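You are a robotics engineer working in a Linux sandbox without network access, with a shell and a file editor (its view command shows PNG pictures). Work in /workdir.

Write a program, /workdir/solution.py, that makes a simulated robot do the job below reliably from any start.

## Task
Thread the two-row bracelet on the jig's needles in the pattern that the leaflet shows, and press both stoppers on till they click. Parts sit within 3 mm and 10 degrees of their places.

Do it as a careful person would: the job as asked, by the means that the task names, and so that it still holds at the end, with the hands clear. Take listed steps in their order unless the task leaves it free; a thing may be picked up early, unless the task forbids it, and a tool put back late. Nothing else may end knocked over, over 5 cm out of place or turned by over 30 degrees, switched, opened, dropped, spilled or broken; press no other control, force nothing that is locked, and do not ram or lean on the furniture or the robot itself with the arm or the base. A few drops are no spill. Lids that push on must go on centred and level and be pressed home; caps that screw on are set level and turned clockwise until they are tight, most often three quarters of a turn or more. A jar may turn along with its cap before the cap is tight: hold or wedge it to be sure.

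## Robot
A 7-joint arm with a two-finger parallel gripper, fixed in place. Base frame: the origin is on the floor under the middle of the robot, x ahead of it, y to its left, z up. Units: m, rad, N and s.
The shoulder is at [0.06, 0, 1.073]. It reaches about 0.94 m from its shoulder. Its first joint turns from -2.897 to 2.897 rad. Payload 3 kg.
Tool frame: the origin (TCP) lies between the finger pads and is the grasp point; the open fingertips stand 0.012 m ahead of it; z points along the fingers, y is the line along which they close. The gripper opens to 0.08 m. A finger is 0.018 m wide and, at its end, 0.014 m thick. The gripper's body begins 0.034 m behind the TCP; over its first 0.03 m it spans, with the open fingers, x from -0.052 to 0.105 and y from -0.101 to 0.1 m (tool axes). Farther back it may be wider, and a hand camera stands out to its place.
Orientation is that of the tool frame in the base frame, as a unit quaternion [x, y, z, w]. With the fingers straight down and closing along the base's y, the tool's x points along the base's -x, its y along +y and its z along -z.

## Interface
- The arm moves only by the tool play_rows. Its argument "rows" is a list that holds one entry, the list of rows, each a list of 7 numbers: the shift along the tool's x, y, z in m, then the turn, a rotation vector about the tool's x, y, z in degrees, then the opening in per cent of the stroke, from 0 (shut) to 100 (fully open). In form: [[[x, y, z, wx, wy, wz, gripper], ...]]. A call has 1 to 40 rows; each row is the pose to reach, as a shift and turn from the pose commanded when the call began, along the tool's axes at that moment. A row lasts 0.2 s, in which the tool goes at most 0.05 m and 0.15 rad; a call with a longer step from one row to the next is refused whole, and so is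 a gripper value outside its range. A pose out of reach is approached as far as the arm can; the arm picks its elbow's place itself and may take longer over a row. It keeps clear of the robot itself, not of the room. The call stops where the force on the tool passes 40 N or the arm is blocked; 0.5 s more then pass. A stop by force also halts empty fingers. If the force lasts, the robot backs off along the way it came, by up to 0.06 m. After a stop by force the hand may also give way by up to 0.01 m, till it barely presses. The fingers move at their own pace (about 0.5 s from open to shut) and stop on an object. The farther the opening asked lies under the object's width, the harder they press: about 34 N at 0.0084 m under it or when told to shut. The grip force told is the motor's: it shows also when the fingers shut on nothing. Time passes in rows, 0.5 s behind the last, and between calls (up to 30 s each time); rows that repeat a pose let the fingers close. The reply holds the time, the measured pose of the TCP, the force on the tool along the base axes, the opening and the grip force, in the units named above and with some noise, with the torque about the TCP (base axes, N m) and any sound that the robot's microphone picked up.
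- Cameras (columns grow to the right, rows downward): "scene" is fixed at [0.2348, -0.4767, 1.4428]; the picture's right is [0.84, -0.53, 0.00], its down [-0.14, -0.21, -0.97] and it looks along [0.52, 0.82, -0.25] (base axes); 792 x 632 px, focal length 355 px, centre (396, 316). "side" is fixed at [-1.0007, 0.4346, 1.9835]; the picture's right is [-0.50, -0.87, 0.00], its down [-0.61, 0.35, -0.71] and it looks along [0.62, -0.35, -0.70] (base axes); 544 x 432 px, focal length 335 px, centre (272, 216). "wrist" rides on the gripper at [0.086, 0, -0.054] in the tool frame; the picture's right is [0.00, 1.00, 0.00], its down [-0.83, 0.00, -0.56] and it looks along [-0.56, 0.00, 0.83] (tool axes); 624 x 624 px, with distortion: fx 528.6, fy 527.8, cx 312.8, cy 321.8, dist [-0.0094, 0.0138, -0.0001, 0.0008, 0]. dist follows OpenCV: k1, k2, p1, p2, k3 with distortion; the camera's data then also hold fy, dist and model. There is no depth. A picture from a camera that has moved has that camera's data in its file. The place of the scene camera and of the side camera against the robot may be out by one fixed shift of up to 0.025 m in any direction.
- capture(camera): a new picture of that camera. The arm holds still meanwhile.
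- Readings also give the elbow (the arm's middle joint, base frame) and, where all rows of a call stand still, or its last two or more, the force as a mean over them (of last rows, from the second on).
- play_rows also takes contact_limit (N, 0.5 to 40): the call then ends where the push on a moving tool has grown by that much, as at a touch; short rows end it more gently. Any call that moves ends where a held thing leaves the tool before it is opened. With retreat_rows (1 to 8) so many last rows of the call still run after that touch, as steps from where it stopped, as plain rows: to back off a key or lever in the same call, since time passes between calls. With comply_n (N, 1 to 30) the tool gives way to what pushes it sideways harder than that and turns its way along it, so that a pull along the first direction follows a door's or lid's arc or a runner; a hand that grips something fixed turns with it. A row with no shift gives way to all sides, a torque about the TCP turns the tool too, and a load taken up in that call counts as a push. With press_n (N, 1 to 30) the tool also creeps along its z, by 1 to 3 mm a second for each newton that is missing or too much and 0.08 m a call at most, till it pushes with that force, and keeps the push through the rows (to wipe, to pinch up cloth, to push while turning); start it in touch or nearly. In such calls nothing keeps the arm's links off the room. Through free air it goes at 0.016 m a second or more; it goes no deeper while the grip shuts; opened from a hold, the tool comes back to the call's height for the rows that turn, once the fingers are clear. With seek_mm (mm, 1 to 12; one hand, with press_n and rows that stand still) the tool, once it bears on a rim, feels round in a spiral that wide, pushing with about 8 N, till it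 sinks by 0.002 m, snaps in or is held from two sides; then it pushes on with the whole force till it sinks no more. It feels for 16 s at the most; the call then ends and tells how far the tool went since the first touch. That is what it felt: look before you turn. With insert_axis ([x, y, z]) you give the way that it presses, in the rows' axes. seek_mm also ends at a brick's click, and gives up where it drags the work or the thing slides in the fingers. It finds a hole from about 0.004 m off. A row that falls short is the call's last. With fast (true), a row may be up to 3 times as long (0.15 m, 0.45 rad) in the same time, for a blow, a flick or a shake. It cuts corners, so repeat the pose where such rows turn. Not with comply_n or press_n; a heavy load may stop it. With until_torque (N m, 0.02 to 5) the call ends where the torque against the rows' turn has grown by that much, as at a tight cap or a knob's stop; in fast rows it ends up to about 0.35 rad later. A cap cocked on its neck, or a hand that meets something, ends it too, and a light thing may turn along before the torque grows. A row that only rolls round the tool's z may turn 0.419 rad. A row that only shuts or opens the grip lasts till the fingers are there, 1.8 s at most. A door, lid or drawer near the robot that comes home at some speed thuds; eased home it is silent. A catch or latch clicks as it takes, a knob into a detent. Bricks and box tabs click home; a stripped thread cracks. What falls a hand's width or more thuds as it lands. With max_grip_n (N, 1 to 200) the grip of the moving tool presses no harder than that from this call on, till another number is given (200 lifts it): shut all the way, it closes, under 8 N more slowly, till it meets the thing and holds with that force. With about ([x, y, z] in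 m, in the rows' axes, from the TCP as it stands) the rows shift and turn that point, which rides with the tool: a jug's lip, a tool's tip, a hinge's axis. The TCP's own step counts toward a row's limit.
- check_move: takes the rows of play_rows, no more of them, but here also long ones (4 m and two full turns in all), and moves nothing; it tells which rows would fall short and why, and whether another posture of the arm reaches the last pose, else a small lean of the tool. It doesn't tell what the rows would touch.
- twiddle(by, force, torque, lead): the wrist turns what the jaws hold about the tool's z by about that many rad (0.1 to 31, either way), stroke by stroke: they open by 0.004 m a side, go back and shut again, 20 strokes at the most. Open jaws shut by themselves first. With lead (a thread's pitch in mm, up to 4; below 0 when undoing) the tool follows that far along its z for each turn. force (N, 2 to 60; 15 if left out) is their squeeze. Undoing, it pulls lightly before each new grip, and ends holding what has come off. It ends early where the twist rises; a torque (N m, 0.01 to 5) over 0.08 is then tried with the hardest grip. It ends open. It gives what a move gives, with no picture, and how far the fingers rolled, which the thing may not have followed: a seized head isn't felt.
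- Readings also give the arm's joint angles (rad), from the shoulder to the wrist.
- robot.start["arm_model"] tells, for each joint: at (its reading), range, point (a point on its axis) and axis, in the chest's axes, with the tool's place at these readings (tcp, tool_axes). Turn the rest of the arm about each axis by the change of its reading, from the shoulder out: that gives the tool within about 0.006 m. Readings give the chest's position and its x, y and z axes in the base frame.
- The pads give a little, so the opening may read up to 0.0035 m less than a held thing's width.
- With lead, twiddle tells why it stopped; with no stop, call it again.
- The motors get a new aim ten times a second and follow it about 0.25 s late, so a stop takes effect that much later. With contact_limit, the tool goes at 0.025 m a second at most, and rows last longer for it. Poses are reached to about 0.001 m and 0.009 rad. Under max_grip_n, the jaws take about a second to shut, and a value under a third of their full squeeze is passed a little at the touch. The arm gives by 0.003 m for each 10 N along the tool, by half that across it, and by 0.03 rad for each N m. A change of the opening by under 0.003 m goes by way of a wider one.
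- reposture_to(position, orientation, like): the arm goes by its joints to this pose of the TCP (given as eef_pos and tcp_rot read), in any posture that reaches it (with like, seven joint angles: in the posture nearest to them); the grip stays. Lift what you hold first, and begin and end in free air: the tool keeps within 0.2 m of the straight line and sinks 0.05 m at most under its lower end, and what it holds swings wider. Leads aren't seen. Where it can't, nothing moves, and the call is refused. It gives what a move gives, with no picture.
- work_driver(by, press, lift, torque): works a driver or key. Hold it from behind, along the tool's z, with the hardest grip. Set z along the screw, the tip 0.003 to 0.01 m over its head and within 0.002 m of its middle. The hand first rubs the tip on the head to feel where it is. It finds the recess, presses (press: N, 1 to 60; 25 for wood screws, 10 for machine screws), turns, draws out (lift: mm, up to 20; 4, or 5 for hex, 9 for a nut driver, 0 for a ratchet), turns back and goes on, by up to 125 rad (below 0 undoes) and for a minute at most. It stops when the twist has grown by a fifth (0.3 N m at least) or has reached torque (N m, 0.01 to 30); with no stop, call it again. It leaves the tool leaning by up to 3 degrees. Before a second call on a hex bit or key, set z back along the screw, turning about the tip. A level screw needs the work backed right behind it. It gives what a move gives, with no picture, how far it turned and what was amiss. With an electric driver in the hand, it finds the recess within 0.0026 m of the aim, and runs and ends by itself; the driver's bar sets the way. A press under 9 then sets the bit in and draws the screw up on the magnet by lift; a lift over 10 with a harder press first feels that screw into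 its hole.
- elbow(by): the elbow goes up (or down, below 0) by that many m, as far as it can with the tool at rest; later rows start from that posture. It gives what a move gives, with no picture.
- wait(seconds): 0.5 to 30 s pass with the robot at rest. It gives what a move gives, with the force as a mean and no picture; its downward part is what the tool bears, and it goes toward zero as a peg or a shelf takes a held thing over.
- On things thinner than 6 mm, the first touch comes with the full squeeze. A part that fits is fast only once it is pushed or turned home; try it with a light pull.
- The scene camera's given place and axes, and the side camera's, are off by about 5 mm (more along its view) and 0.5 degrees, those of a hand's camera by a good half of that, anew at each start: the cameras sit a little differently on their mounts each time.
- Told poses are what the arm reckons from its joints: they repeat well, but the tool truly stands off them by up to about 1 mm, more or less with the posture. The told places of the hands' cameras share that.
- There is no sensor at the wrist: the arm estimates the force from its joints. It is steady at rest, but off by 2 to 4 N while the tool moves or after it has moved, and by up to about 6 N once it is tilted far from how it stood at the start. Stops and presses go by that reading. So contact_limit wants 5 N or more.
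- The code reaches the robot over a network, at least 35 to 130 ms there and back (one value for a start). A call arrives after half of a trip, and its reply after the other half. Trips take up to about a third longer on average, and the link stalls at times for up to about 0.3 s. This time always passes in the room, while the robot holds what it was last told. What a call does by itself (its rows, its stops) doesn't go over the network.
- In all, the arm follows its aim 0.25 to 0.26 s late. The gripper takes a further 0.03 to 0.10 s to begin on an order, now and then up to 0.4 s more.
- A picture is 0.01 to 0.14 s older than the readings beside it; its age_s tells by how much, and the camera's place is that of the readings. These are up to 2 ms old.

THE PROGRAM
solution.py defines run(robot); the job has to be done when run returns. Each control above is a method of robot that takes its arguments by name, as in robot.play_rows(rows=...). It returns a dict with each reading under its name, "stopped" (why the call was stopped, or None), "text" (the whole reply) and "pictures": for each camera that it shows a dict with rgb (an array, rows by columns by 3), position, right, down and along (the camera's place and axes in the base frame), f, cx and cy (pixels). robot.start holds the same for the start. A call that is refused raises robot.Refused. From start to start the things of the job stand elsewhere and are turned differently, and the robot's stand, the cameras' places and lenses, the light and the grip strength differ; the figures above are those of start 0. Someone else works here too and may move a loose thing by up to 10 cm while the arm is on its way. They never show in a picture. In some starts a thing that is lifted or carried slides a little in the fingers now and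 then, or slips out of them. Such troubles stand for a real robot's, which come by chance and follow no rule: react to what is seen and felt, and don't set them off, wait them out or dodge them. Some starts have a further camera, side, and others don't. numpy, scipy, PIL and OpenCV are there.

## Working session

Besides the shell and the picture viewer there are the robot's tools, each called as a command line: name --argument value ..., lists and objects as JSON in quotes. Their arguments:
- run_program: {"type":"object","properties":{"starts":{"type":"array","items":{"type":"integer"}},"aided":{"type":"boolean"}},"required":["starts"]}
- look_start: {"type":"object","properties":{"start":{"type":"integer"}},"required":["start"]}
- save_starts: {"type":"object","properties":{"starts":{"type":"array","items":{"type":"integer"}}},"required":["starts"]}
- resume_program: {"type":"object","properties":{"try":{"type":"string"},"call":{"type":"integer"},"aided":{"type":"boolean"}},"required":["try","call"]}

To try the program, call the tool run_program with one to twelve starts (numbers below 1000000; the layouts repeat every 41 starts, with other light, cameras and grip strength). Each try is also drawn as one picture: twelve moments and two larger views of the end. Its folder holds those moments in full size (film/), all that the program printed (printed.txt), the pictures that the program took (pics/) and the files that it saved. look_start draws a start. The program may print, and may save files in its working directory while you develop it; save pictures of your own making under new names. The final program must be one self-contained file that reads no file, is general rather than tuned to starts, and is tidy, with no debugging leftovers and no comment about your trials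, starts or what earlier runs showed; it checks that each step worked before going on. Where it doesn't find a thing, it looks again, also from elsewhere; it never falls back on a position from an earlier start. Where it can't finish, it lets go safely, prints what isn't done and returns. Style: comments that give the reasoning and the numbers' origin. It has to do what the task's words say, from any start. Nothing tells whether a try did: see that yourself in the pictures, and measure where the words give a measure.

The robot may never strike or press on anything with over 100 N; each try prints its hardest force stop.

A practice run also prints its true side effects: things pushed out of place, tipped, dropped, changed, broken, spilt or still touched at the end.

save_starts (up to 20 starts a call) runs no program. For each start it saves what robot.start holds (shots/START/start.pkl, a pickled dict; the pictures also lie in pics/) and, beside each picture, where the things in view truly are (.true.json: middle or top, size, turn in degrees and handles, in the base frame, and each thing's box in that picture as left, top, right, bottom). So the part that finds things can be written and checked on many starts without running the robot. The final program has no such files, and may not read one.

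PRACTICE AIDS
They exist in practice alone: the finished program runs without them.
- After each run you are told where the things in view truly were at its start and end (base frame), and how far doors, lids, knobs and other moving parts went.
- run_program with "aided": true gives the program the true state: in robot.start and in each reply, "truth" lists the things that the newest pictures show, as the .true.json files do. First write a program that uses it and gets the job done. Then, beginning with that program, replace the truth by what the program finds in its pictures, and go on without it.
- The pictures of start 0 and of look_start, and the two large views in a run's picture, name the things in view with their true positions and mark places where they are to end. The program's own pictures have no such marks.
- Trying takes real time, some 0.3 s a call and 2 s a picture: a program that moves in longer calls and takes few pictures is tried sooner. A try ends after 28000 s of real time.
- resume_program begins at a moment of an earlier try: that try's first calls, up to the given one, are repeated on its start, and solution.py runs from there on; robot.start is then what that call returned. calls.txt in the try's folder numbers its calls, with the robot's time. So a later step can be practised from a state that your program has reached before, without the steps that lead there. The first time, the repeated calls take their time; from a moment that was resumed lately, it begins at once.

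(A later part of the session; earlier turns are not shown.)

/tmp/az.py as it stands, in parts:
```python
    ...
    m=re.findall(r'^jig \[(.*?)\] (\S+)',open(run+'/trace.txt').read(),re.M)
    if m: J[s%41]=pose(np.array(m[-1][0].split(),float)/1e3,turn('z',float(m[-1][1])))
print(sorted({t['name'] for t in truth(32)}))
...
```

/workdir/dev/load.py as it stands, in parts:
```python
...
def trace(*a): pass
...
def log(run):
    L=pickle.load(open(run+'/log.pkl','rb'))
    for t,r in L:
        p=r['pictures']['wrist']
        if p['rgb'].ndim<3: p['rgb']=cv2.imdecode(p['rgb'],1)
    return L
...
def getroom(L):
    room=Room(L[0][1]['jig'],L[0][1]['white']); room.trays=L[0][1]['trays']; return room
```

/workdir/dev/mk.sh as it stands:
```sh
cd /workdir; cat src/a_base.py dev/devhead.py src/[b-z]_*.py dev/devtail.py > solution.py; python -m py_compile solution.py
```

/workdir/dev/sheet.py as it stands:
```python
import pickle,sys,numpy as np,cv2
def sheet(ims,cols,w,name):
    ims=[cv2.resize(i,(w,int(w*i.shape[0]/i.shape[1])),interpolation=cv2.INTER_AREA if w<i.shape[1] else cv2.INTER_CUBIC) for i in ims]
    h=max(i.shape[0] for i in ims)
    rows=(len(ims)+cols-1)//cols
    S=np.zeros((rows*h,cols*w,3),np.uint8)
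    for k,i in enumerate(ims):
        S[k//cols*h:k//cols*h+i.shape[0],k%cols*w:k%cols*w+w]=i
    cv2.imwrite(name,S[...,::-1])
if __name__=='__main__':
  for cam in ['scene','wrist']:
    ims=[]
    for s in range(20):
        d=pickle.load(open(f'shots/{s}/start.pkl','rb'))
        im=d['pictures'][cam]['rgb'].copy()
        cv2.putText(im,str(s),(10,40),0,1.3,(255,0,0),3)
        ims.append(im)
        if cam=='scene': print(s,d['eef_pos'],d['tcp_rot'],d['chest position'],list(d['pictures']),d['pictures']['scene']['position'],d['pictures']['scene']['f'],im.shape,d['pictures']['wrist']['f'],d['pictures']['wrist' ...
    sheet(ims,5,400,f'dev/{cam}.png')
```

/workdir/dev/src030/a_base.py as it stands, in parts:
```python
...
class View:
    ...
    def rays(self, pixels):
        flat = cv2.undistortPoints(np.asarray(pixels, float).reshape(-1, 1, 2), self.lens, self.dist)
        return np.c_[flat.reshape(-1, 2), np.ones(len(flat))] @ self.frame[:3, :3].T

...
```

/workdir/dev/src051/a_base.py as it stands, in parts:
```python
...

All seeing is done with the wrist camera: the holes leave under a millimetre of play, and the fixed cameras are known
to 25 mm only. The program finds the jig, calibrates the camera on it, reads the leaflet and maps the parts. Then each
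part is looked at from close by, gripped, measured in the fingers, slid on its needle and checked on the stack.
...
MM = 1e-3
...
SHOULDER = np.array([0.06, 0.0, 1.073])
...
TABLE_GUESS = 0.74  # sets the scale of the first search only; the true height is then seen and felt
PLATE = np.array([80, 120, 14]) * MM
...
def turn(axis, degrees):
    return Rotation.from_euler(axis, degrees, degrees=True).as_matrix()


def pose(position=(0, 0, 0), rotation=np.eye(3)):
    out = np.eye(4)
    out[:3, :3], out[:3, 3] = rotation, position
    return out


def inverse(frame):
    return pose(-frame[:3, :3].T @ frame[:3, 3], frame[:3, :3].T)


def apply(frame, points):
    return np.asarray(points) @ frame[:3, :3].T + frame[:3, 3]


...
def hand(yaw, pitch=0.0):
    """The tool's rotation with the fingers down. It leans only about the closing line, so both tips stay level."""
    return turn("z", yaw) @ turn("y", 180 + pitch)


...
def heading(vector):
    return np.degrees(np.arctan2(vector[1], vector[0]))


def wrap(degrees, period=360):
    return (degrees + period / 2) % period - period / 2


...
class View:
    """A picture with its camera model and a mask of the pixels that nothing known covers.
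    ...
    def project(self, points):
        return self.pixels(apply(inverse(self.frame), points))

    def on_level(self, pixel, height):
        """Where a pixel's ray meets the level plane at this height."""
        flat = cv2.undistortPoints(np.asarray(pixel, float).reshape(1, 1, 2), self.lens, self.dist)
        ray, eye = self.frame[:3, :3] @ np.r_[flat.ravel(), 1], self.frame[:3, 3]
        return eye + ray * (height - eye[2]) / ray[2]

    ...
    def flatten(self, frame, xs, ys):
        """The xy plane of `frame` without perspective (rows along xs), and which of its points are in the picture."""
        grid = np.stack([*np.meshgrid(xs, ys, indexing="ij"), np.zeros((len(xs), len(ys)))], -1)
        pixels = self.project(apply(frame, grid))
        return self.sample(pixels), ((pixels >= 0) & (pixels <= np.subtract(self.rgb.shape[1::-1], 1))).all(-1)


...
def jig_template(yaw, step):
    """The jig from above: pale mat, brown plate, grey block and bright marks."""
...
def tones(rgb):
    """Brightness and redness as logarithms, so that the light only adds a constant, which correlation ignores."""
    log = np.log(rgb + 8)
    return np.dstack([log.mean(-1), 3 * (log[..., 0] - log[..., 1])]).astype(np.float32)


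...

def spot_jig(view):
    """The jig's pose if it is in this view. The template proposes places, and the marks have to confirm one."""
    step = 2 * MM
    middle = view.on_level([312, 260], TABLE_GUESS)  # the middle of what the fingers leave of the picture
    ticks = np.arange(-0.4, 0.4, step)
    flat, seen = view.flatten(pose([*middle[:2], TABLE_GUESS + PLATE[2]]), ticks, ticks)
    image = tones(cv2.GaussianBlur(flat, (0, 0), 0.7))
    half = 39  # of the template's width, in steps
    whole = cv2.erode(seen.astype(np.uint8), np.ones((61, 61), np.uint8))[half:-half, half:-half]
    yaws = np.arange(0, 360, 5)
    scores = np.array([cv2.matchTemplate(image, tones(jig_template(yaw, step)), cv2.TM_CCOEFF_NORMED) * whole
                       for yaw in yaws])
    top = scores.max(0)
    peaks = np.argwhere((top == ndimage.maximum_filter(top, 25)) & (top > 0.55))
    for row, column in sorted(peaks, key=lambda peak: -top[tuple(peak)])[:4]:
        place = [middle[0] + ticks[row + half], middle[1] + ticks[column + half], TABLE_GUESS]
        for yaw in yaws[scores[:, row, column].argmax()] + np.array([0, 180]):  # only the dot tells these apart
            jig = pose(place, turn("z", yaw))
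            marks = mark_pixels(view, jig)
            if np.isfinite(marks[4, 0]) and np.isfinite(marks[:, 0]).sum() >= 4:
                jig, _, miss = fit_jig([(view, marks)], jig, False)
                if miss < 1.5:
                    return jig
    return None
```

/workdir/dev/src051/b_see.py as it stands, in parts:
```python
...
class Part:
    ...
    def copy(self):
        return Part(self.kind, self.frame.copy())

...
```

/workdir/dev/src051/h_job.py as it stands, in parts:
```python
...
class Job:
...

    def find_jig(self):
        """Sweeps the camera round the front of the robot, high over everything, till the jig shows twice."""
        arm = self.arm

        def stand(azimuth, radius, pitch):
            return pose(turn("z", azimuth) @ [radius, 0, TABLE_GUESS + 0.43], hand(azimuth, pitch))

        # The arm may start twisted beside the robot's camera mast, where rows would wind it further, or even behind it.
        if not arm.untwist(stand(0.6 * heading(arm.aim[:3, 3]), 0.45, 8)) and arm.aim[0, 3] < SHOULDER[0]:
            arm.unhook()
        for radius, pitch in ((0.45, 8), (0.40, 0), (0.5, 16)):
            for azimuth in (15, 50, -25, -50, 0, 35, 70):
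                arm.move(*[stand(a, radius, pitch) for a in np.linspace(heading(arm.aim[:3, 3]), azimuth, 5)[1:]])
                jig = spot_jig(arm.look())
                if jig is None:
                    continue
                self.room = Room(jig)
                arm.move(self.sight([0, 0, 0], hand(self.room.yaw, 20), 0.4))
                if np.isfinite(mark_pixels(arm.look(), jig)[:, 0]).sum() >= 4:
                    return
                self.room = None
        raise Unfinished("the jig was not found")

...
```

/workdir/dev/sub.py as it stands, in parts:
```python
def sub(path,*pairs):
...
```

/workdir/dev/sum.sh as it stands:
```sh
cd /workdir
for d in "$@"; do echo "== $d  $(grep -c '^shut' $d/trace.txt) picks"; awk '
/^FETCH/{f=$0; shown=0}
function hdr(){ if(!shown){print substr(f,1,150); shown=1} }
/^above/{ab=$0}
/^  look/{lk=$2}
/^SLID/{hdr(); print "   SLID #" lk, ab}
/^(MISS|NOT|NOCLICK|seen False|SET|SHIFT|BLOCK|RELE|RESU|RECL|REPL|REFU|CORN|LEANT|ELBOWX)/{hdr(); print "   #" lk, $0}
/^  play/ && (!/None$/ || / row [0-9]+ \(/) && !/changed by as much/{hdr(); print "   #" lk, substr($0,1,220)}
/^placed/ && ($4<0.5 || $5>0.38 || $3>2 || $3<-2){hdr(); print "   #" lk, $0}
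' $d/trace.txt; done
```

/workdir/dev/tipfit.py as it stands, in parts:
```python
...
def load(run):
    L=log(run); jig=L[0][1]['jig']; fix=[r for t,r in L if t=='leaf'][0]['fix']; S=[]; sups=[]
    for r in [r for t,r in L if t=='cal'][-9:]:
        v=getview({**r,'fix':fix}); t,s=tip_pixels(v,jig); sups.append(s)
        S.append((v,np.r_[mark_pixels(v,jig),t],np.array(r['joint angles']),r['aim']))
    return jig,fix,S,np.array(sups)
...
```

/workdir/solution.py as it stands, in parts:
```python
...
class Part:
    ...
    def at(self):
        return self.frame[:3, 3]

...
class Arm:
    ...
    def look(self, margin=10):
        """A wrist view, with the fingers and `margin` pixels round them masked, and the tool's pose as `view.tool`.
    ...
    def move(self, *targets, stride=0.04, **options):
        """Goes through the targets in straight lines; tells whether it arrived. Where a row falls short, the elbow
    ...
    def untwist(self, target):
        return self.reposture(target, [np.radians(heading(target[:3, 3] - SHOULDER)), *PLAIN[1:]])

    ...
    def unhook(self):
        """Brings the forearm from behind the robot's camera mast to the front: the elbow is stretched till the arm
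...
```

```bash
cd /workdir && sed -i "s#np.array(m\[-1\]\[0\].split(),float)/1e3#(lambda a: a/1e3 if a[2]>5 else a)(np.array(m[-1][0].split(),float))#" /tmp/az.py && cp /tmp/az.py dev/az.py && python /tmp/az.py | cut -c1-75
```

```text
['cream barrel bead', 'end bar', 'orange barrel bead', 'spacer bar', 'teal 
[ 0.07 -0.57  0.74] -89.93566146177733 [-1.801, 0.017, -0.031, 2.025, 0.0, 
start lay | jig az r yaw | tcp az r z found | scene az miss u v px | side .
  0  0 |  56 0.61   45 |  10 0.43 1.16  -1 |  48 1.82 0.34 0.74  35 | -81 0
  1  1 |   8 0.51    0 |  29 0.33 1.16   4 |  12 0.18 0.40 0.50  51 |-149 0
  2  2 |  58 0.54   45 | 105 0.52 1.14   8 | 116 0.54 0.68 0.57  35 | 175 0
  3  3 |   4 0.55    0 | -25 0.43 1.16   6 |  -9 0.13 0.48 0.54  41 |-116 0
  4  4 |  50 0.54   45 |  60 0.48 1.11   7 |  75 0.24 0.39 0.61  56 |-167 0
  5  5 |  32 0.52    0 |   5 0.37 1.14  -1 |  56 0.28 0.67 0.50  51 |-166 0
  6  6 |  56 0.54   45 |  73 0.47 1.12   6 |  61 0.13 0.47 0.59  61 | 179 0
  7  7 | -50 0.54  -45 | -17 0.41 1.15  -1 | -80 0.37 0.42 0.57  36 |-150 0
  8  8 |  68 0.50   45 | 110 0.46 1.16   7 | 108 0.32 0.51 0.67  45 |-110 0
  9  9 | -25 0.50  -45 | -12 0.42 1.09   9 |   5 0.25 0.56 0.42  40 | 131 0
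 10 10 |   5 0.48   -0 |  46 0.48 1.15  -1 |   4 0.06 0.52 0.52  40 | 163 0
 11 11 |  15 0.53   -0 |  79 0.43 1.09  -1 |  51 0.34 0.32 0.52  48 | 130 0
 12 12 |   5 0.48    0 |  12 0.43 1.15   9 |  38 0.27 0.61 0.56  49 |-155 0
 13 13 |  57 0.55   45 |  58 0.47 1.08  10 |  97 0.36 0.64 0.49  36 |-177 0
 14 14 |   4 0.55    0 |  29 0.43 1.08   7 |  -4 0.40 0.55 0.60  43 | 135 0
 15 15 |  -9 0.45    0 |  28 0.39 1.09  -1 |   0 0.22 0.46 0.59  58 | 168 0
 16 16 |  11 0.56    0 |  53 0.45 1.11   7 |  12 0.10 0.47 0.52  41 | 129 0
 17 17 |   8 0.51    0 |  30 0.43 1.08   5 |   8 0.18 0.42 0.46  45 |-113 0
 18 18 |  50 0.54   45 |  96 0.47 1.12   9 |  52 0.47 0.44 0.59  33 |-157 0
 19 19 | -46 0.57  -45 | -60 0.50 1.07   6 | -49 0.09 0.46 0.46  51 |-145 0
 20 20 |  30 0.43   -0 |  78 0.50 1.06  -1 |  74 0.32 0.31 0.52  48 |-151 0
 21 21 |  18 0.46   -0 |  36 0.44 1.09   7 |  22 0.58 0.43 0.64  39 |-159 0
 22 22 |   4 0.55    0 |   2 0.47 1.07   7 |  -8 0.15 0.43 0.52  46 |-130 0
 23 23 |  18 0.46   -0 |  -6 0.42 1.12  -1 |  23 0.26 0.38 0.52  42 |-157 0
 24 24 |  15 0.53   -0 |  67 0.36 1.07   5 |  66 0.41 0.26 0.62  49 |-137 0
 25 25 |   7 0.58   -0 |  71 0.38 1.06  -1 |  -3 0.28 0.37 0.51  41 | 140 0
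 26 26 |   4 0.55    0 |  54 0.45 1.16  -1 |  15 0.12 0.47 0.46  41 | 151 0
 27 27 | -25 0.50  -45 | -26 0.46 1.10   2 | -22 0.19 0.45 0.45  37 | 140 0
 32 32 | -89 0.57  -90 |-105 0.56 1.08   0 | -67 0.22 0.39 0.43  52 |  32 0
tcp-jig az [-45.86 -31.7   18.08  58.54  70.69] scene [-61.68 -26.48   5.85
```

```bash
cd /workdir && cat > dev/az2.py <<'EOF'
exec(open('dev/load.py').read())
import os
from multiprocessing import Pool
J=pickle.load(open('dev/jigs.pkl','rb'))
def one(s):
    cv2.setNumThreads(1)
    d=pickle.load(open(f'shots/{s}/start.pkl','rb')); j=J[s%41][:3,3]; az=heading(j-SHOULDER)
    view=View(d['pictures']['scene'],np.eye(4))
    A=np.arange(-180,180,5); ring=np.array([SHOULDER*[1,1,0]+turn('z',a)@[0.52,0,0.74] for a in A]); rays=ring-view.frame[:3,3]
    best=A[(rays@view.frame[:3,2]/np.linalg.norm(rays,axis=1)).argmax()]
    step=2*MM; ticks=np.arange(-0.75,0.75,step); t0=time.time()
    flat,seen=view.flatten(pose([0.06,0,TABLE_GUESS+PLATE[2]]),ticks,ticks)
    image=tones(cv2.GaussianBlur(flat,(0,0),0.7)); half=39
    whole=cv2.erode(seen.astype(np.uint8),np.ones((61,61),np.uint8))[half:-half,half:-half]
    top=np.max([cv2.matchTemplate(image,tones(jig_template(yaw,step)),cv2.TM_CCOEFF_NORMED)*whole for yaw in range(0,180,15)],0)
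    peaks=np.argwhere((top==ndimage.maximum_filter(top,25))&(top>0.3)); peaks=sorted(peaks,key=lambda p:-top[tuple(p)])
    P=np.array([[0.06+ticks[r+half],ticks[c+half],top[r,c]] for r,c in peaks]); dist=np.linalg.norm(P[:,:2]-j[:2],axis=1); k=int(np.argmax(dist<0.07)) if (dist<0.07).any() else -1
    other=P[dist>=0.07,2].max()
    return s,wrap(best-az),wrap(heading(np.array(d['eef_pos'])-SHOULDER)-az),k,P[k,2],other,dist[k]*1e3,time.time()-t0
with Pool(6) as p: R=np.array(p.map(one,sorted(map(int,os.listdir('shots')))))
print('ring',np.percentile(R[:,1],[0,5,25,50,75,95,100]))
print('rank',np.unique(R[:,3],return_counts=True),'score',np.percentile(R[:,4],[0,5,50,100]),'other',np.percentile(R[:,5],[0,50,95,100]),'dist',np.percentile(R[:,6],[50,100]),R[:,7].mean())
print(R[R[:,3]!=0][:20])
EOF
python dev/az2.py
```

```text
ring [-61.31 -26.18  -5.23   4.65  19.1   44.27  75.49]
rank (array([0., 1.]), array([128,   3])) score [0.56 0.59 0.73 0.89] other [0.42 0.54 0.66 0.72] dist [12.81 47.07] 1.9714305091450233
[[ 13.    43.11   1.08   1.     0.62   0.64  14.42   2.  ]
 [129.     8.69 -25.04   1.     0.58   0.58  24.74   2.19]
 [131.    32.44   6.76   1.     0.65   0.67  12.81   2.24]]
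```

```bash
cd /workdir && grep -l "REFUSED" runs/0[345]*/trace.txt | tr '\n' ' '; python - <<'EOF'
import numpy as np,pickle
R=np.load('/tmp/az.npy'); o=np.argsort(-abs(R[:,5]))[:10]
for r in R[o]:
    d=pickle.load(open(f'shots/{int(r[0])}/start.pkl','rb')); print(int(r[0]),int(r[1]),'jig az %.0f tcp az %.0f r %.2f z %.2f'%(r[2],r[5],r[6],r[7]),d['joint angles'])
EOF
cat > /tmp/e.py <<'EOF'
exec(open('dev/sub.py').read())
sub('a_base.py',
 (('def spot_jig(view):','    for row, column in sorted(peaks'),
'''def jig_proposals(view, middle, span, yaw_step):
    """Where the picture matches the template, within `span` of `middle`: (place, yaw) pairs, the best first."""
    step = 2 * MM
    ticks = np.arange(-span, span, step)
    flat, seen = view.flatten(pose([*middle[:2], TABLE_GUESS + PLATE[2]]), ticks, ticks)
    image = tones(cv2.GaussianBlur(flat, (0, 0), 0.7))
    half = 39  # of the template's width, in steps
    whole = cv2.erode(seen.astype(np.uint8), np.ones((61, 61), np.uint8))[half:-half, half:-half]
    yaws = np.arange(0, 360, yaw_step)
    scores = np.array([cv2.matchTemplate(image, tones(jig_template(yaw, step)), cv2.TM_CCOEFF_NORMED) * whole
                       for yaw in yaws])
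    top = scores.max(0)
    peaks = sorted(np.argwhere((top == ndimage.maximum_filter(top, 25)) & (top > 0.55)), key=lambda at: -top[tuple(at)])
    return [(np.r_[middle[:2] + ticks[at + half], TABLE_GUESS], yaws[scores[:, at[0], at[1]].argmax()]) for at in peaks]


def spot_jig(view):
    """The jig's pose if it is in this wrist view. The template proposes places, and the marks have to confirm one."""
    middle = view.on_level([312, 260], TABLE_GUESS)  # the middle of what the fingers leave of the picture
'''),
 (('    for row, column in sorted(peaks','            jig = pose(place, turn'),
'''    for place, slant in jig_proposals(view, middle, 0.4, 5)[:4]:
        for yaw in (slant, slant + 180):  # only the dot tells these apart
'''),
 ('''All seeing is done with the wrist camera: the holes leave under a millimetre of play, and the fixed cameras are known
to 25 mm only.''','''All measuring is done with the wrist camera: the holes leave under a millimetre of play, and the fixed cameras are known
to 25 mm only.'''))
sub('h_job.py',
 (('    def find_jig(self):','                jig = spot_jig(arm.look())'),
'''    def find_jig(self):
        """Looks down from high over everything till the jig shows twice. Other furniture may stand round the robot, so
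        the hand first goes where the scene camera suggests, and only then sweeps ever farther from where it began."""
        arm, began = self.arm, heading(self.arm.aim[:3, 3])

        def stand(azimuth, radius, pitch):
            return pose(turn("z", azimuth) @ [radius, 0, TABLE_GUESS + 0.43], hand(azimuth, pitch))

        scene = View(arm.robot.start["pictures"]["scene"], np.eye(4))
        hints = [heading(place) for place, _ in jig_proposals(scene, SHOULDER, 0.8, 15)
                 if 0.3 < np.linalg.norm((place - SHOULDER)[:2]) < 0.75]  # where the arm can work with fingers down
        # A picture spans some 60 degrees of the sweep, which ends short of the first joint's end and of the mast.
        azimuths = np.clip(hints[:2] + [began + offset for offset in (0, -35, 35, -70, 70)], -140, 100)
        trace("search", round(began), azimuths)  # DEV
        # The arm may start twisted beside the robot's camera mast, where rows would wind it further, or even behind it.
        if not arm.untwist(stand(np.clip(azimuths[0], began - 50, began + 50), 0.45, 8)) and abs(began) > 80:
            arm.unhook()
        for radius, pitch in ((0.45, 8), (0.40, 0), (0.5, 16)):
            for azimuth in azimuths:
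                arm.move(*[stand(a, radius, pitch) for a in np.linspace(heading(arm.aim[:3, 3]), azimuth, 5)[1:]])
'''))
EOF
python /tmp/e.py; sh dev/mk.sh; sed -n '/^def jig_proposals/,/^# ------/p' solution.py; cat dev/restore.py | head -20
```

```text
runs/040_start86/trace.txt runs/041_start86/trace.txt runs/042_start86/trace.txt runs/043_start86/trace.txt runs/044_start86/trace.txt runs/046_start86/trace.txt 86 4 jig az 50 tcp az 120 r 0.41 z 1.10 [1.107, -0.703, 0.841, 2.417, 0.527, 1.281, 1.648]
213 8 jig az 68 tcp az 114 r 0.51 z 1.10 [1.639, -0.155, 0.342, 2.149, 0.058, 1.14, 1.953]
8 8 jig az 68 tcp az 110 r 0.46 z 1.16 [1.625, -0.312, 0.267, 2.161, 0.084, 1.285, 1.857]
218 13 jig az 57 tcp az 107 r 0.42 z 1.06 [1.358, -0.422, 0.485, 2.489, 0.222, 1.044, 1.691]
182 18 jig az 50 tcp az 106 r 0.48 z 1.14 [1.11, -0.339, 0.67, 2.183, 0.22, 1.234, 1.679]
32 32 jig az -89 tcp az -105 r 0.56 z 1.08 [-1.801, 0.017, -0.031, 2.025, 0.0, 1.1, -1.834]
2 2 jig az 58 tcp az 105 r 0.52 z 1.14 [0.716, -0.243, 1.03, 2.028, 0.218, 1.25, 1.662]
125 2 jig az 58 tcp az 103 r 0.48 z 1.12 [0.918, -0.361, 0.798, 2.215, 0.276, 1.199, 1.578]
209 4 jig az 50 tcp az 102 r 0.51 z 1.08 [1.031, -0.173, 0.712, 2.197, 0.127, 1.082, 1.674]
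223 18 jig az 50 tcp az 98 r 0.50 z 1.14 [0.627, -0.353, 0.963, 2.087, 0.304, 1.274, 1.47]
def jig_proposals(view, middle, span, yaw_step):
    """Where the picture matches the template, within `span` of `middle`: (place, yaw) pairs, the best first."""
    step = 2 * MM
    ticks = np.arange(-span, span, step)
    flat, seen = view.flatten(pose([*middle[:2], TABLE_GUESS + PLATE[2]]), ticks, ticks)
    image = tones(cv2.GaussianBlur(flat, (0, 0), 0.7))
    half = 39  # of the template's width, in steps
    whole = cv2.erode(seen.astype(np.uint8), np.ones((61, 61), np.uint8))[half:-half, half:-half]
    yaws = np.arange(0, 360, yaw_step)
    scores = np.array([cv2.matchTemplate(image, tones(jig_template(yaw, step)), cv2.TM_CCOEFF_NORMED) * whole
                       for yaw in yaws])
    top = scores.max(0)
    peaks = sorted(np.argwhere((top == ndimage.maximum_filter(top, 25)) & (top > 0.55)), key=lambda at: -top[tuple(at)])
    return [(np.r_[middle[:2] + ticks[at + half], TABLE_GUESS], yaws[scores[:, at[0], at[1]].argmax()]) for at in peaks]


def spot_jig(view):
    """The jig's pose if it is in this wrist view. The template proposes places, and the marks have to confirm one."""
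    middle = view.on_level([312, 260], TABLE_GUESS)  # the middle of what the fingers leave of the picture
    for place, slant in jig_proposals(view, middle, 0.4, 5)[:4]:
        for yaw in (slant, slant + 180):  # only the dot tells these apart
            jig = pose(place, turn("z", yaw))
            marks = mark_pixels(view, jig)
            if np.isfinite(marks[4, 0]) and np.isfinite(marks[:, 0]).sum() >= 4:
                jig, _, miss = fit_jig([(view, marks)], jig, False)
                if miss < 1.5:
                    return jig
    return None
import pickle, sys, time
LOG = []
TRACE = open("trace.txt", "w", buffering=1)
np.set_printoptions(precision=2, suppress=True, linewidth=200)
def trace(*a): print(*a, file=TRACE)
def dump():
    out = []
    for tag, r in LOG:
        r = dict(r); p = dict(r["pictures"]["wrist"]); p["rgb"] = cv2.imencode(".jpg", np.asarray(p["rgb"]), [cv2.IMWRITE_JPEG_QUALITY, 97, cv2.IMWRITE_JPEG_SAMPLING_FACTOR, cv2.IMWRITE_JPEG_SAMPLING_FACTOR_444])[1]
        r["pictures"] = {"wrist": p}; out.append((tag, r))
    pickle.dump(out, open("log.pkl", "wb"))
def tagof():
    f = sys._getframe(2); v = f.f_locals; name = f.f_code.co_name
    kind = v.get("kind") or getattr(v.get("held") or v.get("part") or getattr(v.get("grasp"), "part", None), "kind", "")
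    name = {"find_jig": "search", "calibrate": "cal", "read_pattern": "leaf", "survey": "sur", "check": {"approach": "look"}.get(f.f_back.f_code.co_name, "drag"), "straddle": "down", "measure_held": "shut", "follow_slide": "above", "in_place": "front"}.get(name, name)
    return f"{kind}_{name}" if kind else name


# ---------------------------------------------------------------------------------------------------------------------


def restore(robot, run, index):
    L = pickle.load(open(f"/workdir/runs/{run}/log.pkl", "rb"))
    job = Job(robot)
    head, r = L[0][1], L[index][1]
    job.room = Room(head["jig"], head["white"]); job.room.trays = head["trays"]
    LOG.append(("head", {**r, **{k: head[k] for k in ("jig", "white", "trays")}, "pictures": {"wrist": {**r["pictures"]["wrist"], "rgb": cv2.imdecode(r["pictures"]["wrist"]["rgb"], 1)}}}))
    job.arm.fix = r["fix"]
    job.arm.mount = inverse(r["aim"]) @ View({**r["pictures"]["wrist"], "rgb": np.zeros((8, 8, 3))}).told
    job.arm.mounts = [job.arm.mount] * 20
    job.arm.jaw = robot.start["opening"]
    return job


def true_near(point):
    things = LOG[-1][1].get("truth") or []
    things = things["things"] if isinstance(things, dict) else things
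    return min(things, key=lambda t: np.linalg.norm(np.array(t["centre"]) - point)) if things else None
```

```bash
cd /workdir && sed -i 's/ and abs(began) > 80:/ and began > 80:/' src/h_job.py && sh dev/mk.sh && cat > dev/az3.py <<'EOF'
exec(open('dev/load.py').read())
import os
from multiprocessing import Pool
J=pickle.load(open('dev/jigs.pkl','rb'))
def one(s):
    cv2.setNumThreads(1); t0=time.time()
    d=pickle.load(open(f'shots/{s}/start.pkl','rb')); az=heading(J[s%41][:3,3])
    scene=View(d['pictures']['scene'],np.eye(4))
    hints=[heading(place) for place,_ in jig_proposals(scene,SHOULDER,0.8,15) if 0.3<np.linalg.norm((place-SHOULDER)[:2])<0.75]
    return s,[round(wrap(h-az)) for h in hints[:2]],time.time()-t0
with Pool(6) as p: R=p.map(one,sorted(map(int,os.listdir('shots'))))
print([r[:2] for r in R if not r[1] or abs(r[1][0])>8], np.mean([r[2] for r in R]))
EOF
python dev/az3.py
```

```text
[(131, [-13, -1]), (135, [75, 0]), (220, [-11, 1])] 4.25758628990814
```

run_program --starts '[32,73,86,213]' --aided true

```text
start 32: the program ran to its end; ended at 703 s after 470 calls; force stops 1, the hardest at 40 N; side effects: none; picture: runs/055_start32/film.png
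truly, at the start (base frame, m): end bar middle [0.123, -0.447, 0.745], turned 30.0 degrees; teal barrel bead middle [0.252, -0.522, 0.751], turned -139.0 degrees; cream barrel bead middle [0.187, -0.453, 0.747], turned -132.0 degrees; spacer bar middle [-0.143, -0.702, 0.744], turned 63.0 degrees; cream barrel bead middle [0.312, -0.435, 0.747], turned 88.0 degrees; orange barrel bead middle [0.094, -0.52, 0.747], turned -152.0 degrees; spacer bar middle [0.004, -0.51, 0.744], turned 137.0 degrees; orange barrel bead middle [0.26, -0.442, 0.747], turned 21.0 degrees; teal barrel bead middle [0.512, -0.488, 0.747], turned 88.0 degrees; teal barrel bead middle [0.479, -0.425, 0.747], turned -103.0 degrees; orange barrel bead middle [0.427, -0.693, 0.747], turned 95.0 degrees; spacer bar middle [-0.262, -0.579, 0.748], turned -170.0 degrees; orange barrel bead middle [0.47, -0.656, 0.747], turned -173.0 degrees; cream barrel bead middle [0.305, -0.713, 0.747], turned -15.0 degrees; spacer bar middle [-0.045, -0.581, 0.744], turned 91.0 degrees; cream barrel bead middle [0.043, -0.487, 0.747], turned -160.0 degrees
truly, at the end (base frame, m): end bar middle [0.071, -0.574, 0.896], turned 0.0 degrees; teal barrel bead middle [0.081, -0.573, 0.777], turned -139.0 degrees; cream barrel bead middle [0.06, -0.574, 0.777], turned -126.0 degrees; spacer bar middle [0.071, -0.574, 0.849], turned 180.0 degrees; cream barrel bead middle [0.081, -0.573, 0.8], turned 90.0 degrees; orange barrel bead middle [0.081, -0.574, 0.861], turned -63.0 degrees; spacer bar middle [0.071, -0.574, 0.811], turned 177.0 degrees; orange barrel bead middle [0.061, -0.573, 0.8], turned -45.0 degrees; teal barrel bead middle [0.06, -0.574, 0.883], turned 88.0 degrees; teal barrel bead middle [0.081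, -0.573, 0.838], turned -104.0 degrees; orange barrel bead middle [0.08, -0.574, 0.823], turned 140.0 degrees; spacer bar middle [0.071, -0.573, 0.789], turned -180.0 degrees; orange barrel bead middle [0.06, -0.574, 0.838], turned -154.0 degrees; cream barrel bead middle [0.081, -0.574, 0.883], turned 85.0 degrees; spacer bar middle [0.071, -0.574, 0.872], turned 1.0 degrees; cream barrel bead middle [0.06, -0.574, 0.861], turned -95.0 degrees
The bracelet is threaded as the leaflet shows, and both stoppers have clicked.

start 73: the program ran to its end; ended at 673 s after 473 calls; force stops 0; side effects: none; picture: runs/055_start73/film.png
truly, at the start (base frame, m): end bar middle [0.123, -0.447, 0.745], turned 30.0 degrees; teal barrel bead middle [0.252, -0.522, 0.751], turned -139.0 degrees; cream barrel bead middle [0.187, -0.453, 0.747], turned -132.0 degrees; spacer bar middle [-0.143, -0.702, 0.744], turned 63.0 degrees; cream barrel bead middle [0.312, -0.435, 0.747], turned 88.0 degrees; orange barrel bead middle [0.094, -0.521, 0.747], turned -152.0 degrees; spacer bar middle [0.004, -0.51, 0.744], turned 137.0 degrees; orange barrel bead middle [0.26, -0.442, 0.747], turned 21.0 degrees; teal barrel bead middle [0.512, -0.488, 0.747], turned 88.0 degrees; teal barrel bead middle [0.479, -0.425, 0.747], turned -103.0 degrees; orange barrel bead middle [0.427, -0.693, 0.747], turned 95.0 degrees; spacer bar middle [-0.262, -0.579, 0.748], turned -170.0 degrees; orange barrel bead middle [0.47, -0.656, 0.747], turned -173.0 degrees; cream barrel bead middle [0.305, -0.713, 0.747], turned -15.0 degrees; spacer bar middle [-0.046, -0.581, 0.744], turned 91.0 degrees; cream barrel bead middle [0.042, -0.487, 0.747], turned -160.0 degrees
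truly, at the end (base frame, m): end bar middle [0.071, -0.574, 0.896], turned 0.0 degrees; teal barrel bead middle [0.08, -0.573, 0.777], turned -140.0 degrees; cream barrel bead middle [0.061, -0.574, 0.777], turned -126.0 degrees; spacer bar middle [0.07, -0.574, 0.849], turned -178.0 degrees; cream barrel bead middle [0.081, -0.573, 0.8], turned 93.0 degrees; orange barrel bead middle [0.08, -0.574, 0.861], turned -57.0 degrees; spacer bar middle [0.07, -0.573, 0.811], turned 180.0 degrees; orange barrel bead middle [0.061, -0.574, 0.8], turned -45.0 degrees; teal barrel bead middle [0.061, -0.574, 0.883], turned 88.0 degrees; teal barrel bead middle [0.08, -0.574, 0.838], turned -103.0 degrees; orange barrel bead middle [0.081, -0.573, 0.823], turned 145.0 degrees; spacer bar middle [0.071, -0.574, 0.789], turned 180.0 degrees; orange barrel bead middle [0.061, -0.573, 0.838], turned -155.0 degrees; cream barrel bead middle [0.081, -0.574, 0.883], turned 80.0 degrees; spacer bar middle [0.07, -0.573, 0.872], turned -1.0 degrees; cream barrel bead middle [0.061, -0.574, 0.861], turned -95.0 degrees
The bracelet is threaded as the leaflet shows, and both stoppers have clicked.

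start 86: the program ran to its end; ended at 810 s after 559 calls; force stops 0; side effects: none; picture: runs/055_start86/film.png
truly, at the start (base frame, m): end bar middle [0.396, 0.324, 0.745], turned 85.0 degrees; teal barrel bead middle [0.175, 0.408, 0.747], turned 4.0 degrees; cream barrel bead middle [0.342, 0.475, 0.747], turned -30.0 degrees; spacer bar middle [0.519, 0.263, 0.748], turned 64.0 degrees; cream barrel bead middle [0.074, 0.523, 0.747], turned 78.0 degrees; orange barrel bead middle [0.281, 0.742, 0.747], turned -69.0 degrees; spacer bar middle [0.699, 0.314, 0.744], turned 98.0 degrees; orange barrel bead middle [0.009, 0.605, 0.747], turned -45.0 degrees; teal barrel bead middle [0.331, 0.315, 0.747], turned 133.0 degrees; spacer bar middle [0.629, 0.339, 0.744], turned -141.0 degrees; orange barrel bead middle [0.208, 0.588, 0.751], turned 139.0 degrees; cream barrel bead middle [0.028, 0.654, 0.747], turned 144.0 degrees; spacer bar middle [0.291, 0.373, 0.744], turned -139.0 degrees; cream barrel bead middle [0.224, 0.39, 0.747], turned -106.0 degrees; end bar middle [0.388, 0.25, 0.745], turned 9.0 degrees; bead stopper middle [0.664, 0.039, 0.747], turned -39.0 degrees
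truly, at the end (base frame, m): end bar middle [0.406, 0.405, 0.765], turned 135.0 degrees; teal barrel bead middle [0.399, 0.412, 0.777], turned 5.0 degrees; cream barrel bead middle [0.399, 0.412, 0.883], turned -66.0 degrees; spacer bar middle [0.406, 0.406, 0.872], turned -45.0 degrees; cream barrel bead middle [0.399, 0.413, 0.8], turned 78.0 degrees; orange barrel bead middle [0.399, 0.413, 0.861], turned -8.0 degrees; spacer bar middle [0.406, 0.405, 0.789], turned 135.0 degrees; orange barrel bead middle [0.399, 0.414, 0.823], turned -45.0 degrees; teal barrel bead middle [0.412, 0.399, 0.823], turned -31.0 degrees; teal barrel bead middle [0.399, 0.413, 0.838], turned 178.0 degrees; orange barrel bead middle [0.413, 0.399, 0.838], turned 50.0 degrees; spacer bar middle [0.407, 0.406, 0.849], turned -45.0 degrees; orange barrel bead middle [0.413, 0.398, 0.8], turned 139.0 degrees; cream barrel bead middle [0.414, 0.399, 0.777], turned 145.0 degrees; spacer bar middle [0.406, 0.405, 0.811], turned -45.0 degrees; cream barrel bead middle [0.413, 0.399, 0.861], turned -91.0 degrees
The bracelet is threaded as the leaflet shows, and both stoppers have clicked.

start 213: the program ran to its end; ended at 707 s after 478 calls; force stops 0; side effects: none; picture: runs/055_start213/film.png
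truly, at the start (base frame, m): end bar middle [0.523, 0.388, 0.745], turned -152.0 degrees; teal barrel bead middle [-0.001, 0.487, 0.747], turned -82.0 degrees; cream barrel bead middle [0.006, 0.63, 0.751], turned -130.0 degrees; spacer bar middle [0.208, 0.397, 0.744], turned 133.0 degrees; cream barrel bead middle [0.248, 0.327, 0.747], turned -125.0 degrees; orange barrel bead middle [0.173, 0.476, 0.747], turned 162.0 degrees; spacer bar middle [0.147, 0.33, 0.744], turned 179.0 degrees; orange barrel bead middle [0.089, 0.42, 0.747], turned 40.0 degrees; teal barrel bead middle [0.043, 0.841, 0.747], turned 178.0 degrees; teal barrel bead middle [0.203, 0.284, 0.747], turned -90.0 degrees; orange barrel bead middle [0.206, 0.662, 0.747], turned 124.0 degrees; spacer bar middle [0.478, 0.216, 0.748], turned -10.0 degrees; orange barrel bead middle [0.077, 0.501, 0.751], turned 88.0 degrees; cream barrel bead middle [-0.112, 0.709, 0.747], turned 39.0 degrees; spacer bar middle [0.504, 0.159, 0.748], turned 165.0 degrees; cream barrel bead middle [0.144, 0.394, 0.747], turned 40.0 degrees
truly, at the end (base frame, m): end bar middle [0.256, 0.457, 0.896], turned 135.0 degrees; teal barrel bead middle [0.248, 0.463, 0.777], turned -81.0 degrees; cream barrel bead middle [0.263, 0.449, 0.777], turned -130.0 degrees; spacer bar middle [0.255, 0.456, 0.872], turned 135.0 degrees; cream barrel bead middle [0.263, 0.449, 0.861], turned -120.0 degrees; orange barrel bead middle [0.262, 0.449, 0.838], turned 161.0 degrees; spacer bar middle [0.255, 0.456, 0.849], turned 135.0 degrees; orange barrel bead middle [0.263, 0.448, 0.8], turned 39.0 degrees; teal barrel bead middle [0.263, 0.449, 0.883], turned -133.0 degrees; teal barrel bead middle [0.262, 0.449, 0.823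], turned -57.0 degrees; orange barrel bead middle [0.248, 0.463, 0.823], turned -176.0 degrees; spacer bar middle [0.257, 0.456, 0.789], turned -45.0 degrees; orange barrel bead middle [0.249, 0.464, 0.861], turned 153.0 degrees; cream barrel bead middle [0.249, 0.463, 0.8], turned 7.0 degrees; spacer bar middle [0.255, 0.456, 0.811], turned 136.0 degrees; cream barrel bead middle [0.249, 0.463, 0.883], turned 10.0 degrees
The bracelet is threaded as the leaflet shows, and both stoppers have clicked.
```

```bash
cd /workdir && sh dev/sum.sh runs/055_* | grep -v '^FETCH\|SLID' | cut -c1-150; grep -h "^search" runs/055_*/trace.txt; python - <<'EOF'
exec(open('dev/load.py').read())
ims=[]
for s in (131,135,220):
    d=pickle.load(open(f'shots/{s}/start.pkl','rb')); v=View(d['pictures']['scene'],np.eye(4)); im=d['pictures']['scene']['rgb'].copy()
    for k,(p,_) in enumerate([q for q in jig_proposals(v,SHOULDER,0.8,15) if 0.3<np.linalg.norm((q[0]-SHOULDER)[:2])<0.75][:2]):
        px=v.project(p).astype(int); cv2.circle(im,tuple(map(int,px)),30,(255,0,0) if k==0 else (0,0,255),2); print(s,k,heading(p).round(),heading(d['eef_pos']).round(),px)
    ims.append(im)
sheet(ims,3,430,'dev/a.png')
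EOF
```

```text
== runs/055_start213  20 picks
   #90 CORNERED [2.763, 0.185, -1.318, 2.702, 0.438, 0.436, -1.834]
== runs/055_start32  20 picks
   #109   play 1 [  81.2 -573.8  919. ] [ 0.1  0.8 -0.1] [1.3, -1.0, -0.7] 0.0193 662.3   stopped in row 1: the force on the tool passed its limit at 
== runs/055_start73  20 picks
== runs/055_start86  21 picks

   # REFUSED reposture it found no way there; nothing moved
   # REFUSED reposture it found no way there; nothing moved
   #17 BLOCK gone [-0.    0.31 -1.25] -0.03
   #111 MISS 0.0 0.6
   #112 MISS 0.0 0.7
   #113 MISS -1.5 0.7
   #114 MISS 1.5 0.8
   #114 SET DOWN stopper [-120.11  -60.18   18.28] 0.0
search 108 [ 59.92  44.41 100.    72.94 100.    37.94 100.  ]
search -99 [ -83.88  -98.88 -133.88  -63.88 -140.    -28.88]
search -49 [ -83.51  -49.09  -84.09  -14.09 -119.09   20.91]
search 112 [ 48.74 100.    77.43 100.    42.43 100.  ]
131 0 48.0 68.0 [561 351]
131 1 61.0 68.0 [472 352]
135 0 80.0 -7.0 [303 304]
135 1 4.0 -7.0 [459 346]
220 0 -19.0 -29.0 [515 323]
220 1 -7.0 -29.0 [541 383]
```

View /workdir/dev/a.png

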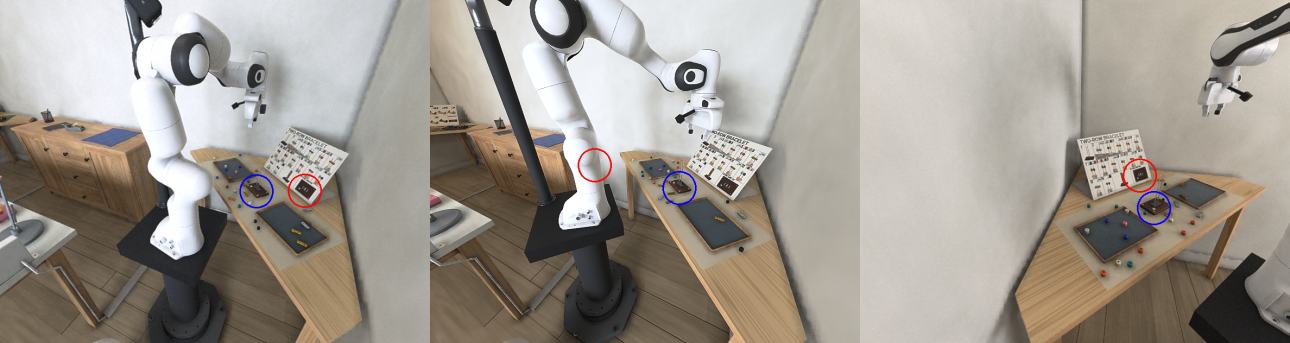

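```bash
cd /workdir && awk '/^  look 10[6-9] /{p=1} /^  look 12[0-9] /{p=0} p' runs/055_start86/trace.txt | grep -v '^  play' | cut -c1-170 | head -50; grep "^felt\|^jig" runs/055_start86/trace.txt; python - <<'EOF'
exec(open('dev/load.py').read())
L=log('runs/055_start86'); room=getroom(L)
for i in range(107,min(len(L),124)):
    r=L[i][1]; T=r.get('truth') or []
    T=T if isinstance(T,list) else T.get('things',[])
    S=[t for t in T if 'stopper' in t['name']]
    near=[apply(inverse(r['aim']),np.array(t['centre']))*1e3 for t in S if np.linalg.norm(np.array(t['centre'])-r['aim'][:3,3])<0.03]
    print(i,L[i][0],'pitch %.0f'%np.degrees(np.arccos(min(1,-r['aim'][2,2]))),'true in tool',near,'held',r['held'][:3,3]*1e3 if 'held' in r else '',r['opening'])
EOF
```

```text
  look 106 above [0.874, 0.195, 0.091, 2.189, -0.543, 0.915, -1.025]
above [ 0.06  0.   -0.13] 1.1
  look 107 end_front [0.836, -0.066, 0.033, 2.489, -0.049, 0.456, 0.127]
placed end 0.3 0.79 0.07
FETCH stopper [ -76.63 -441.97    7.  ] yaw=-0 pitch=0 skew=0 w=14 aside=0.0 lift=0 slack=6.0 gap=17.4 body=38 reach=74 cost=0.1
  look 108 stopper_look [0.368, 0.496, -0.309, 2.0, 0.222, 0.679, -2.438]
seen True [ -77.05 -442.09    7.  ] 0.98 0.0 True
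plan yaw=-0 pitch=0 skew=0 w=14 aside=0.0 lift=0 slack=6.0 gap=17.5 body=47 reach=74 cost=0.1
  look 109 stopper_down [0.321, 0.716, -0.244, 1.95, 0.333, 0.52, -2.517]
down [-0.    0.04 -0.42] 0.97
  look 110 stopper_shut [0.321, 0.714, -0.244, 1.95, 0.333, 0.52, -2.517]
shut [-0.18 -0.    9.22] moved [ 0.   -0.    0.21] 0.96 0.0
carry [  0. -90.  48.]
  look 111 above [1.105, 0.155, -0.223, 2.26, 0.058, 0.73, -1.518]
above [0.01 0.   2.05] 0.0
SLID
MISS 0.0 0.6
carry None
  look 112 above [1.101, 0.147, -0.218, 2.262, 0.049, 0.74, -1.501]
above [-0.    0.   -0.06] 0.0
MISS 0.0 0.7
carry None
  look 113 above [1.093, 0.147, -0.213, 2.265, 0.054, 0.73, -1.517]
above [-0.   -0.   -0.07] 0.0
MISS -1.5 0.7
carry None
  look 114 above [1.086, 0.145, -0.208, 2.269, 0.052, 0.728, -1.518]
above [-0.   -0.   -0.07] 0.0
MISS 1.5 0.8
SET DOWN stopper [-120.11  -60.18   18.28] 0.0
  look 115 sur [0.682, 0.651, -0.408, 1.211, 0.051, 1.7, -0.483]
  look 116 sur [0.956, 0.456, -0.36, 1.491, 0.086, 1.637, -0.199]
  look 117 sur [1.131, 0.456, -0.223, 1.475, 0.143, 1.639, 0.098]
  look 118 sur [1.265, 0.677, -0.096, 1.11, 0.22, 1.747, 0.384]
  look 119 sur [1.581, 0.593, -0.066, 1.281, 0.134, 1.37, 0.705]
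felt 740.4 seen 739.06
jig [406.07 405.85 740.4 ] 45.12 0.37 [ 2.49 -4.19 -2.83] [7, 7, 7, 7, 7, 7, 7, 7]
107 end_front pitch 15 true in tool [] held  0.0799
108 stopper_look pitch 0 true in tool [] held  0.0262
109 stopper_down pitch 0 true in tool [array([-0.63,  1.02,  9.22])] held  0.0262
110 stopper_shut pitch 0 true in tool [array([-0.63, -0.38,  9.41])] held [-0.18  0.    9.22] 0.0132
111 above pitch 0 true in tool [array([ 0.72, -0.18, 10.71])] held [-0.18  0.    9.22] 0.013
112 above pitch 0 true in tool [array([ 0.71, -0.31, 10.72])] held [-0.17  0.   11.27] 0.013
113 above pitch 0 true in tool [array([-0.02,  0.15, 11.25])] held [-0.17  0.   11.27] 0.013
114 above pitch 0 true in tool [array([-0.1 , -0.15, 11.14])] held [-0.17  0.   11.27] 0.013
115 sur pitch 24 true in tool [] held  0.0797
116 sur pitch 24 true in tool [] held  0.0797
117 sur pitch 24 true in tool [] held  0.0797
118 sur pitch 24 true in tool [] held  0.0797
119 sur pitch 8 true in tool [] held  0.0797
120 sur pitch 0 true in tool [] held  0.0797
121 sur pitch 0 true in tool [] held  0.0797
122 stopper_look pitch 0 true in tool [] held  0.0259
123 stopper_down pitch 0 true in tool [array([-0.75,  0.98,  9.66])] held  0.0259
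```

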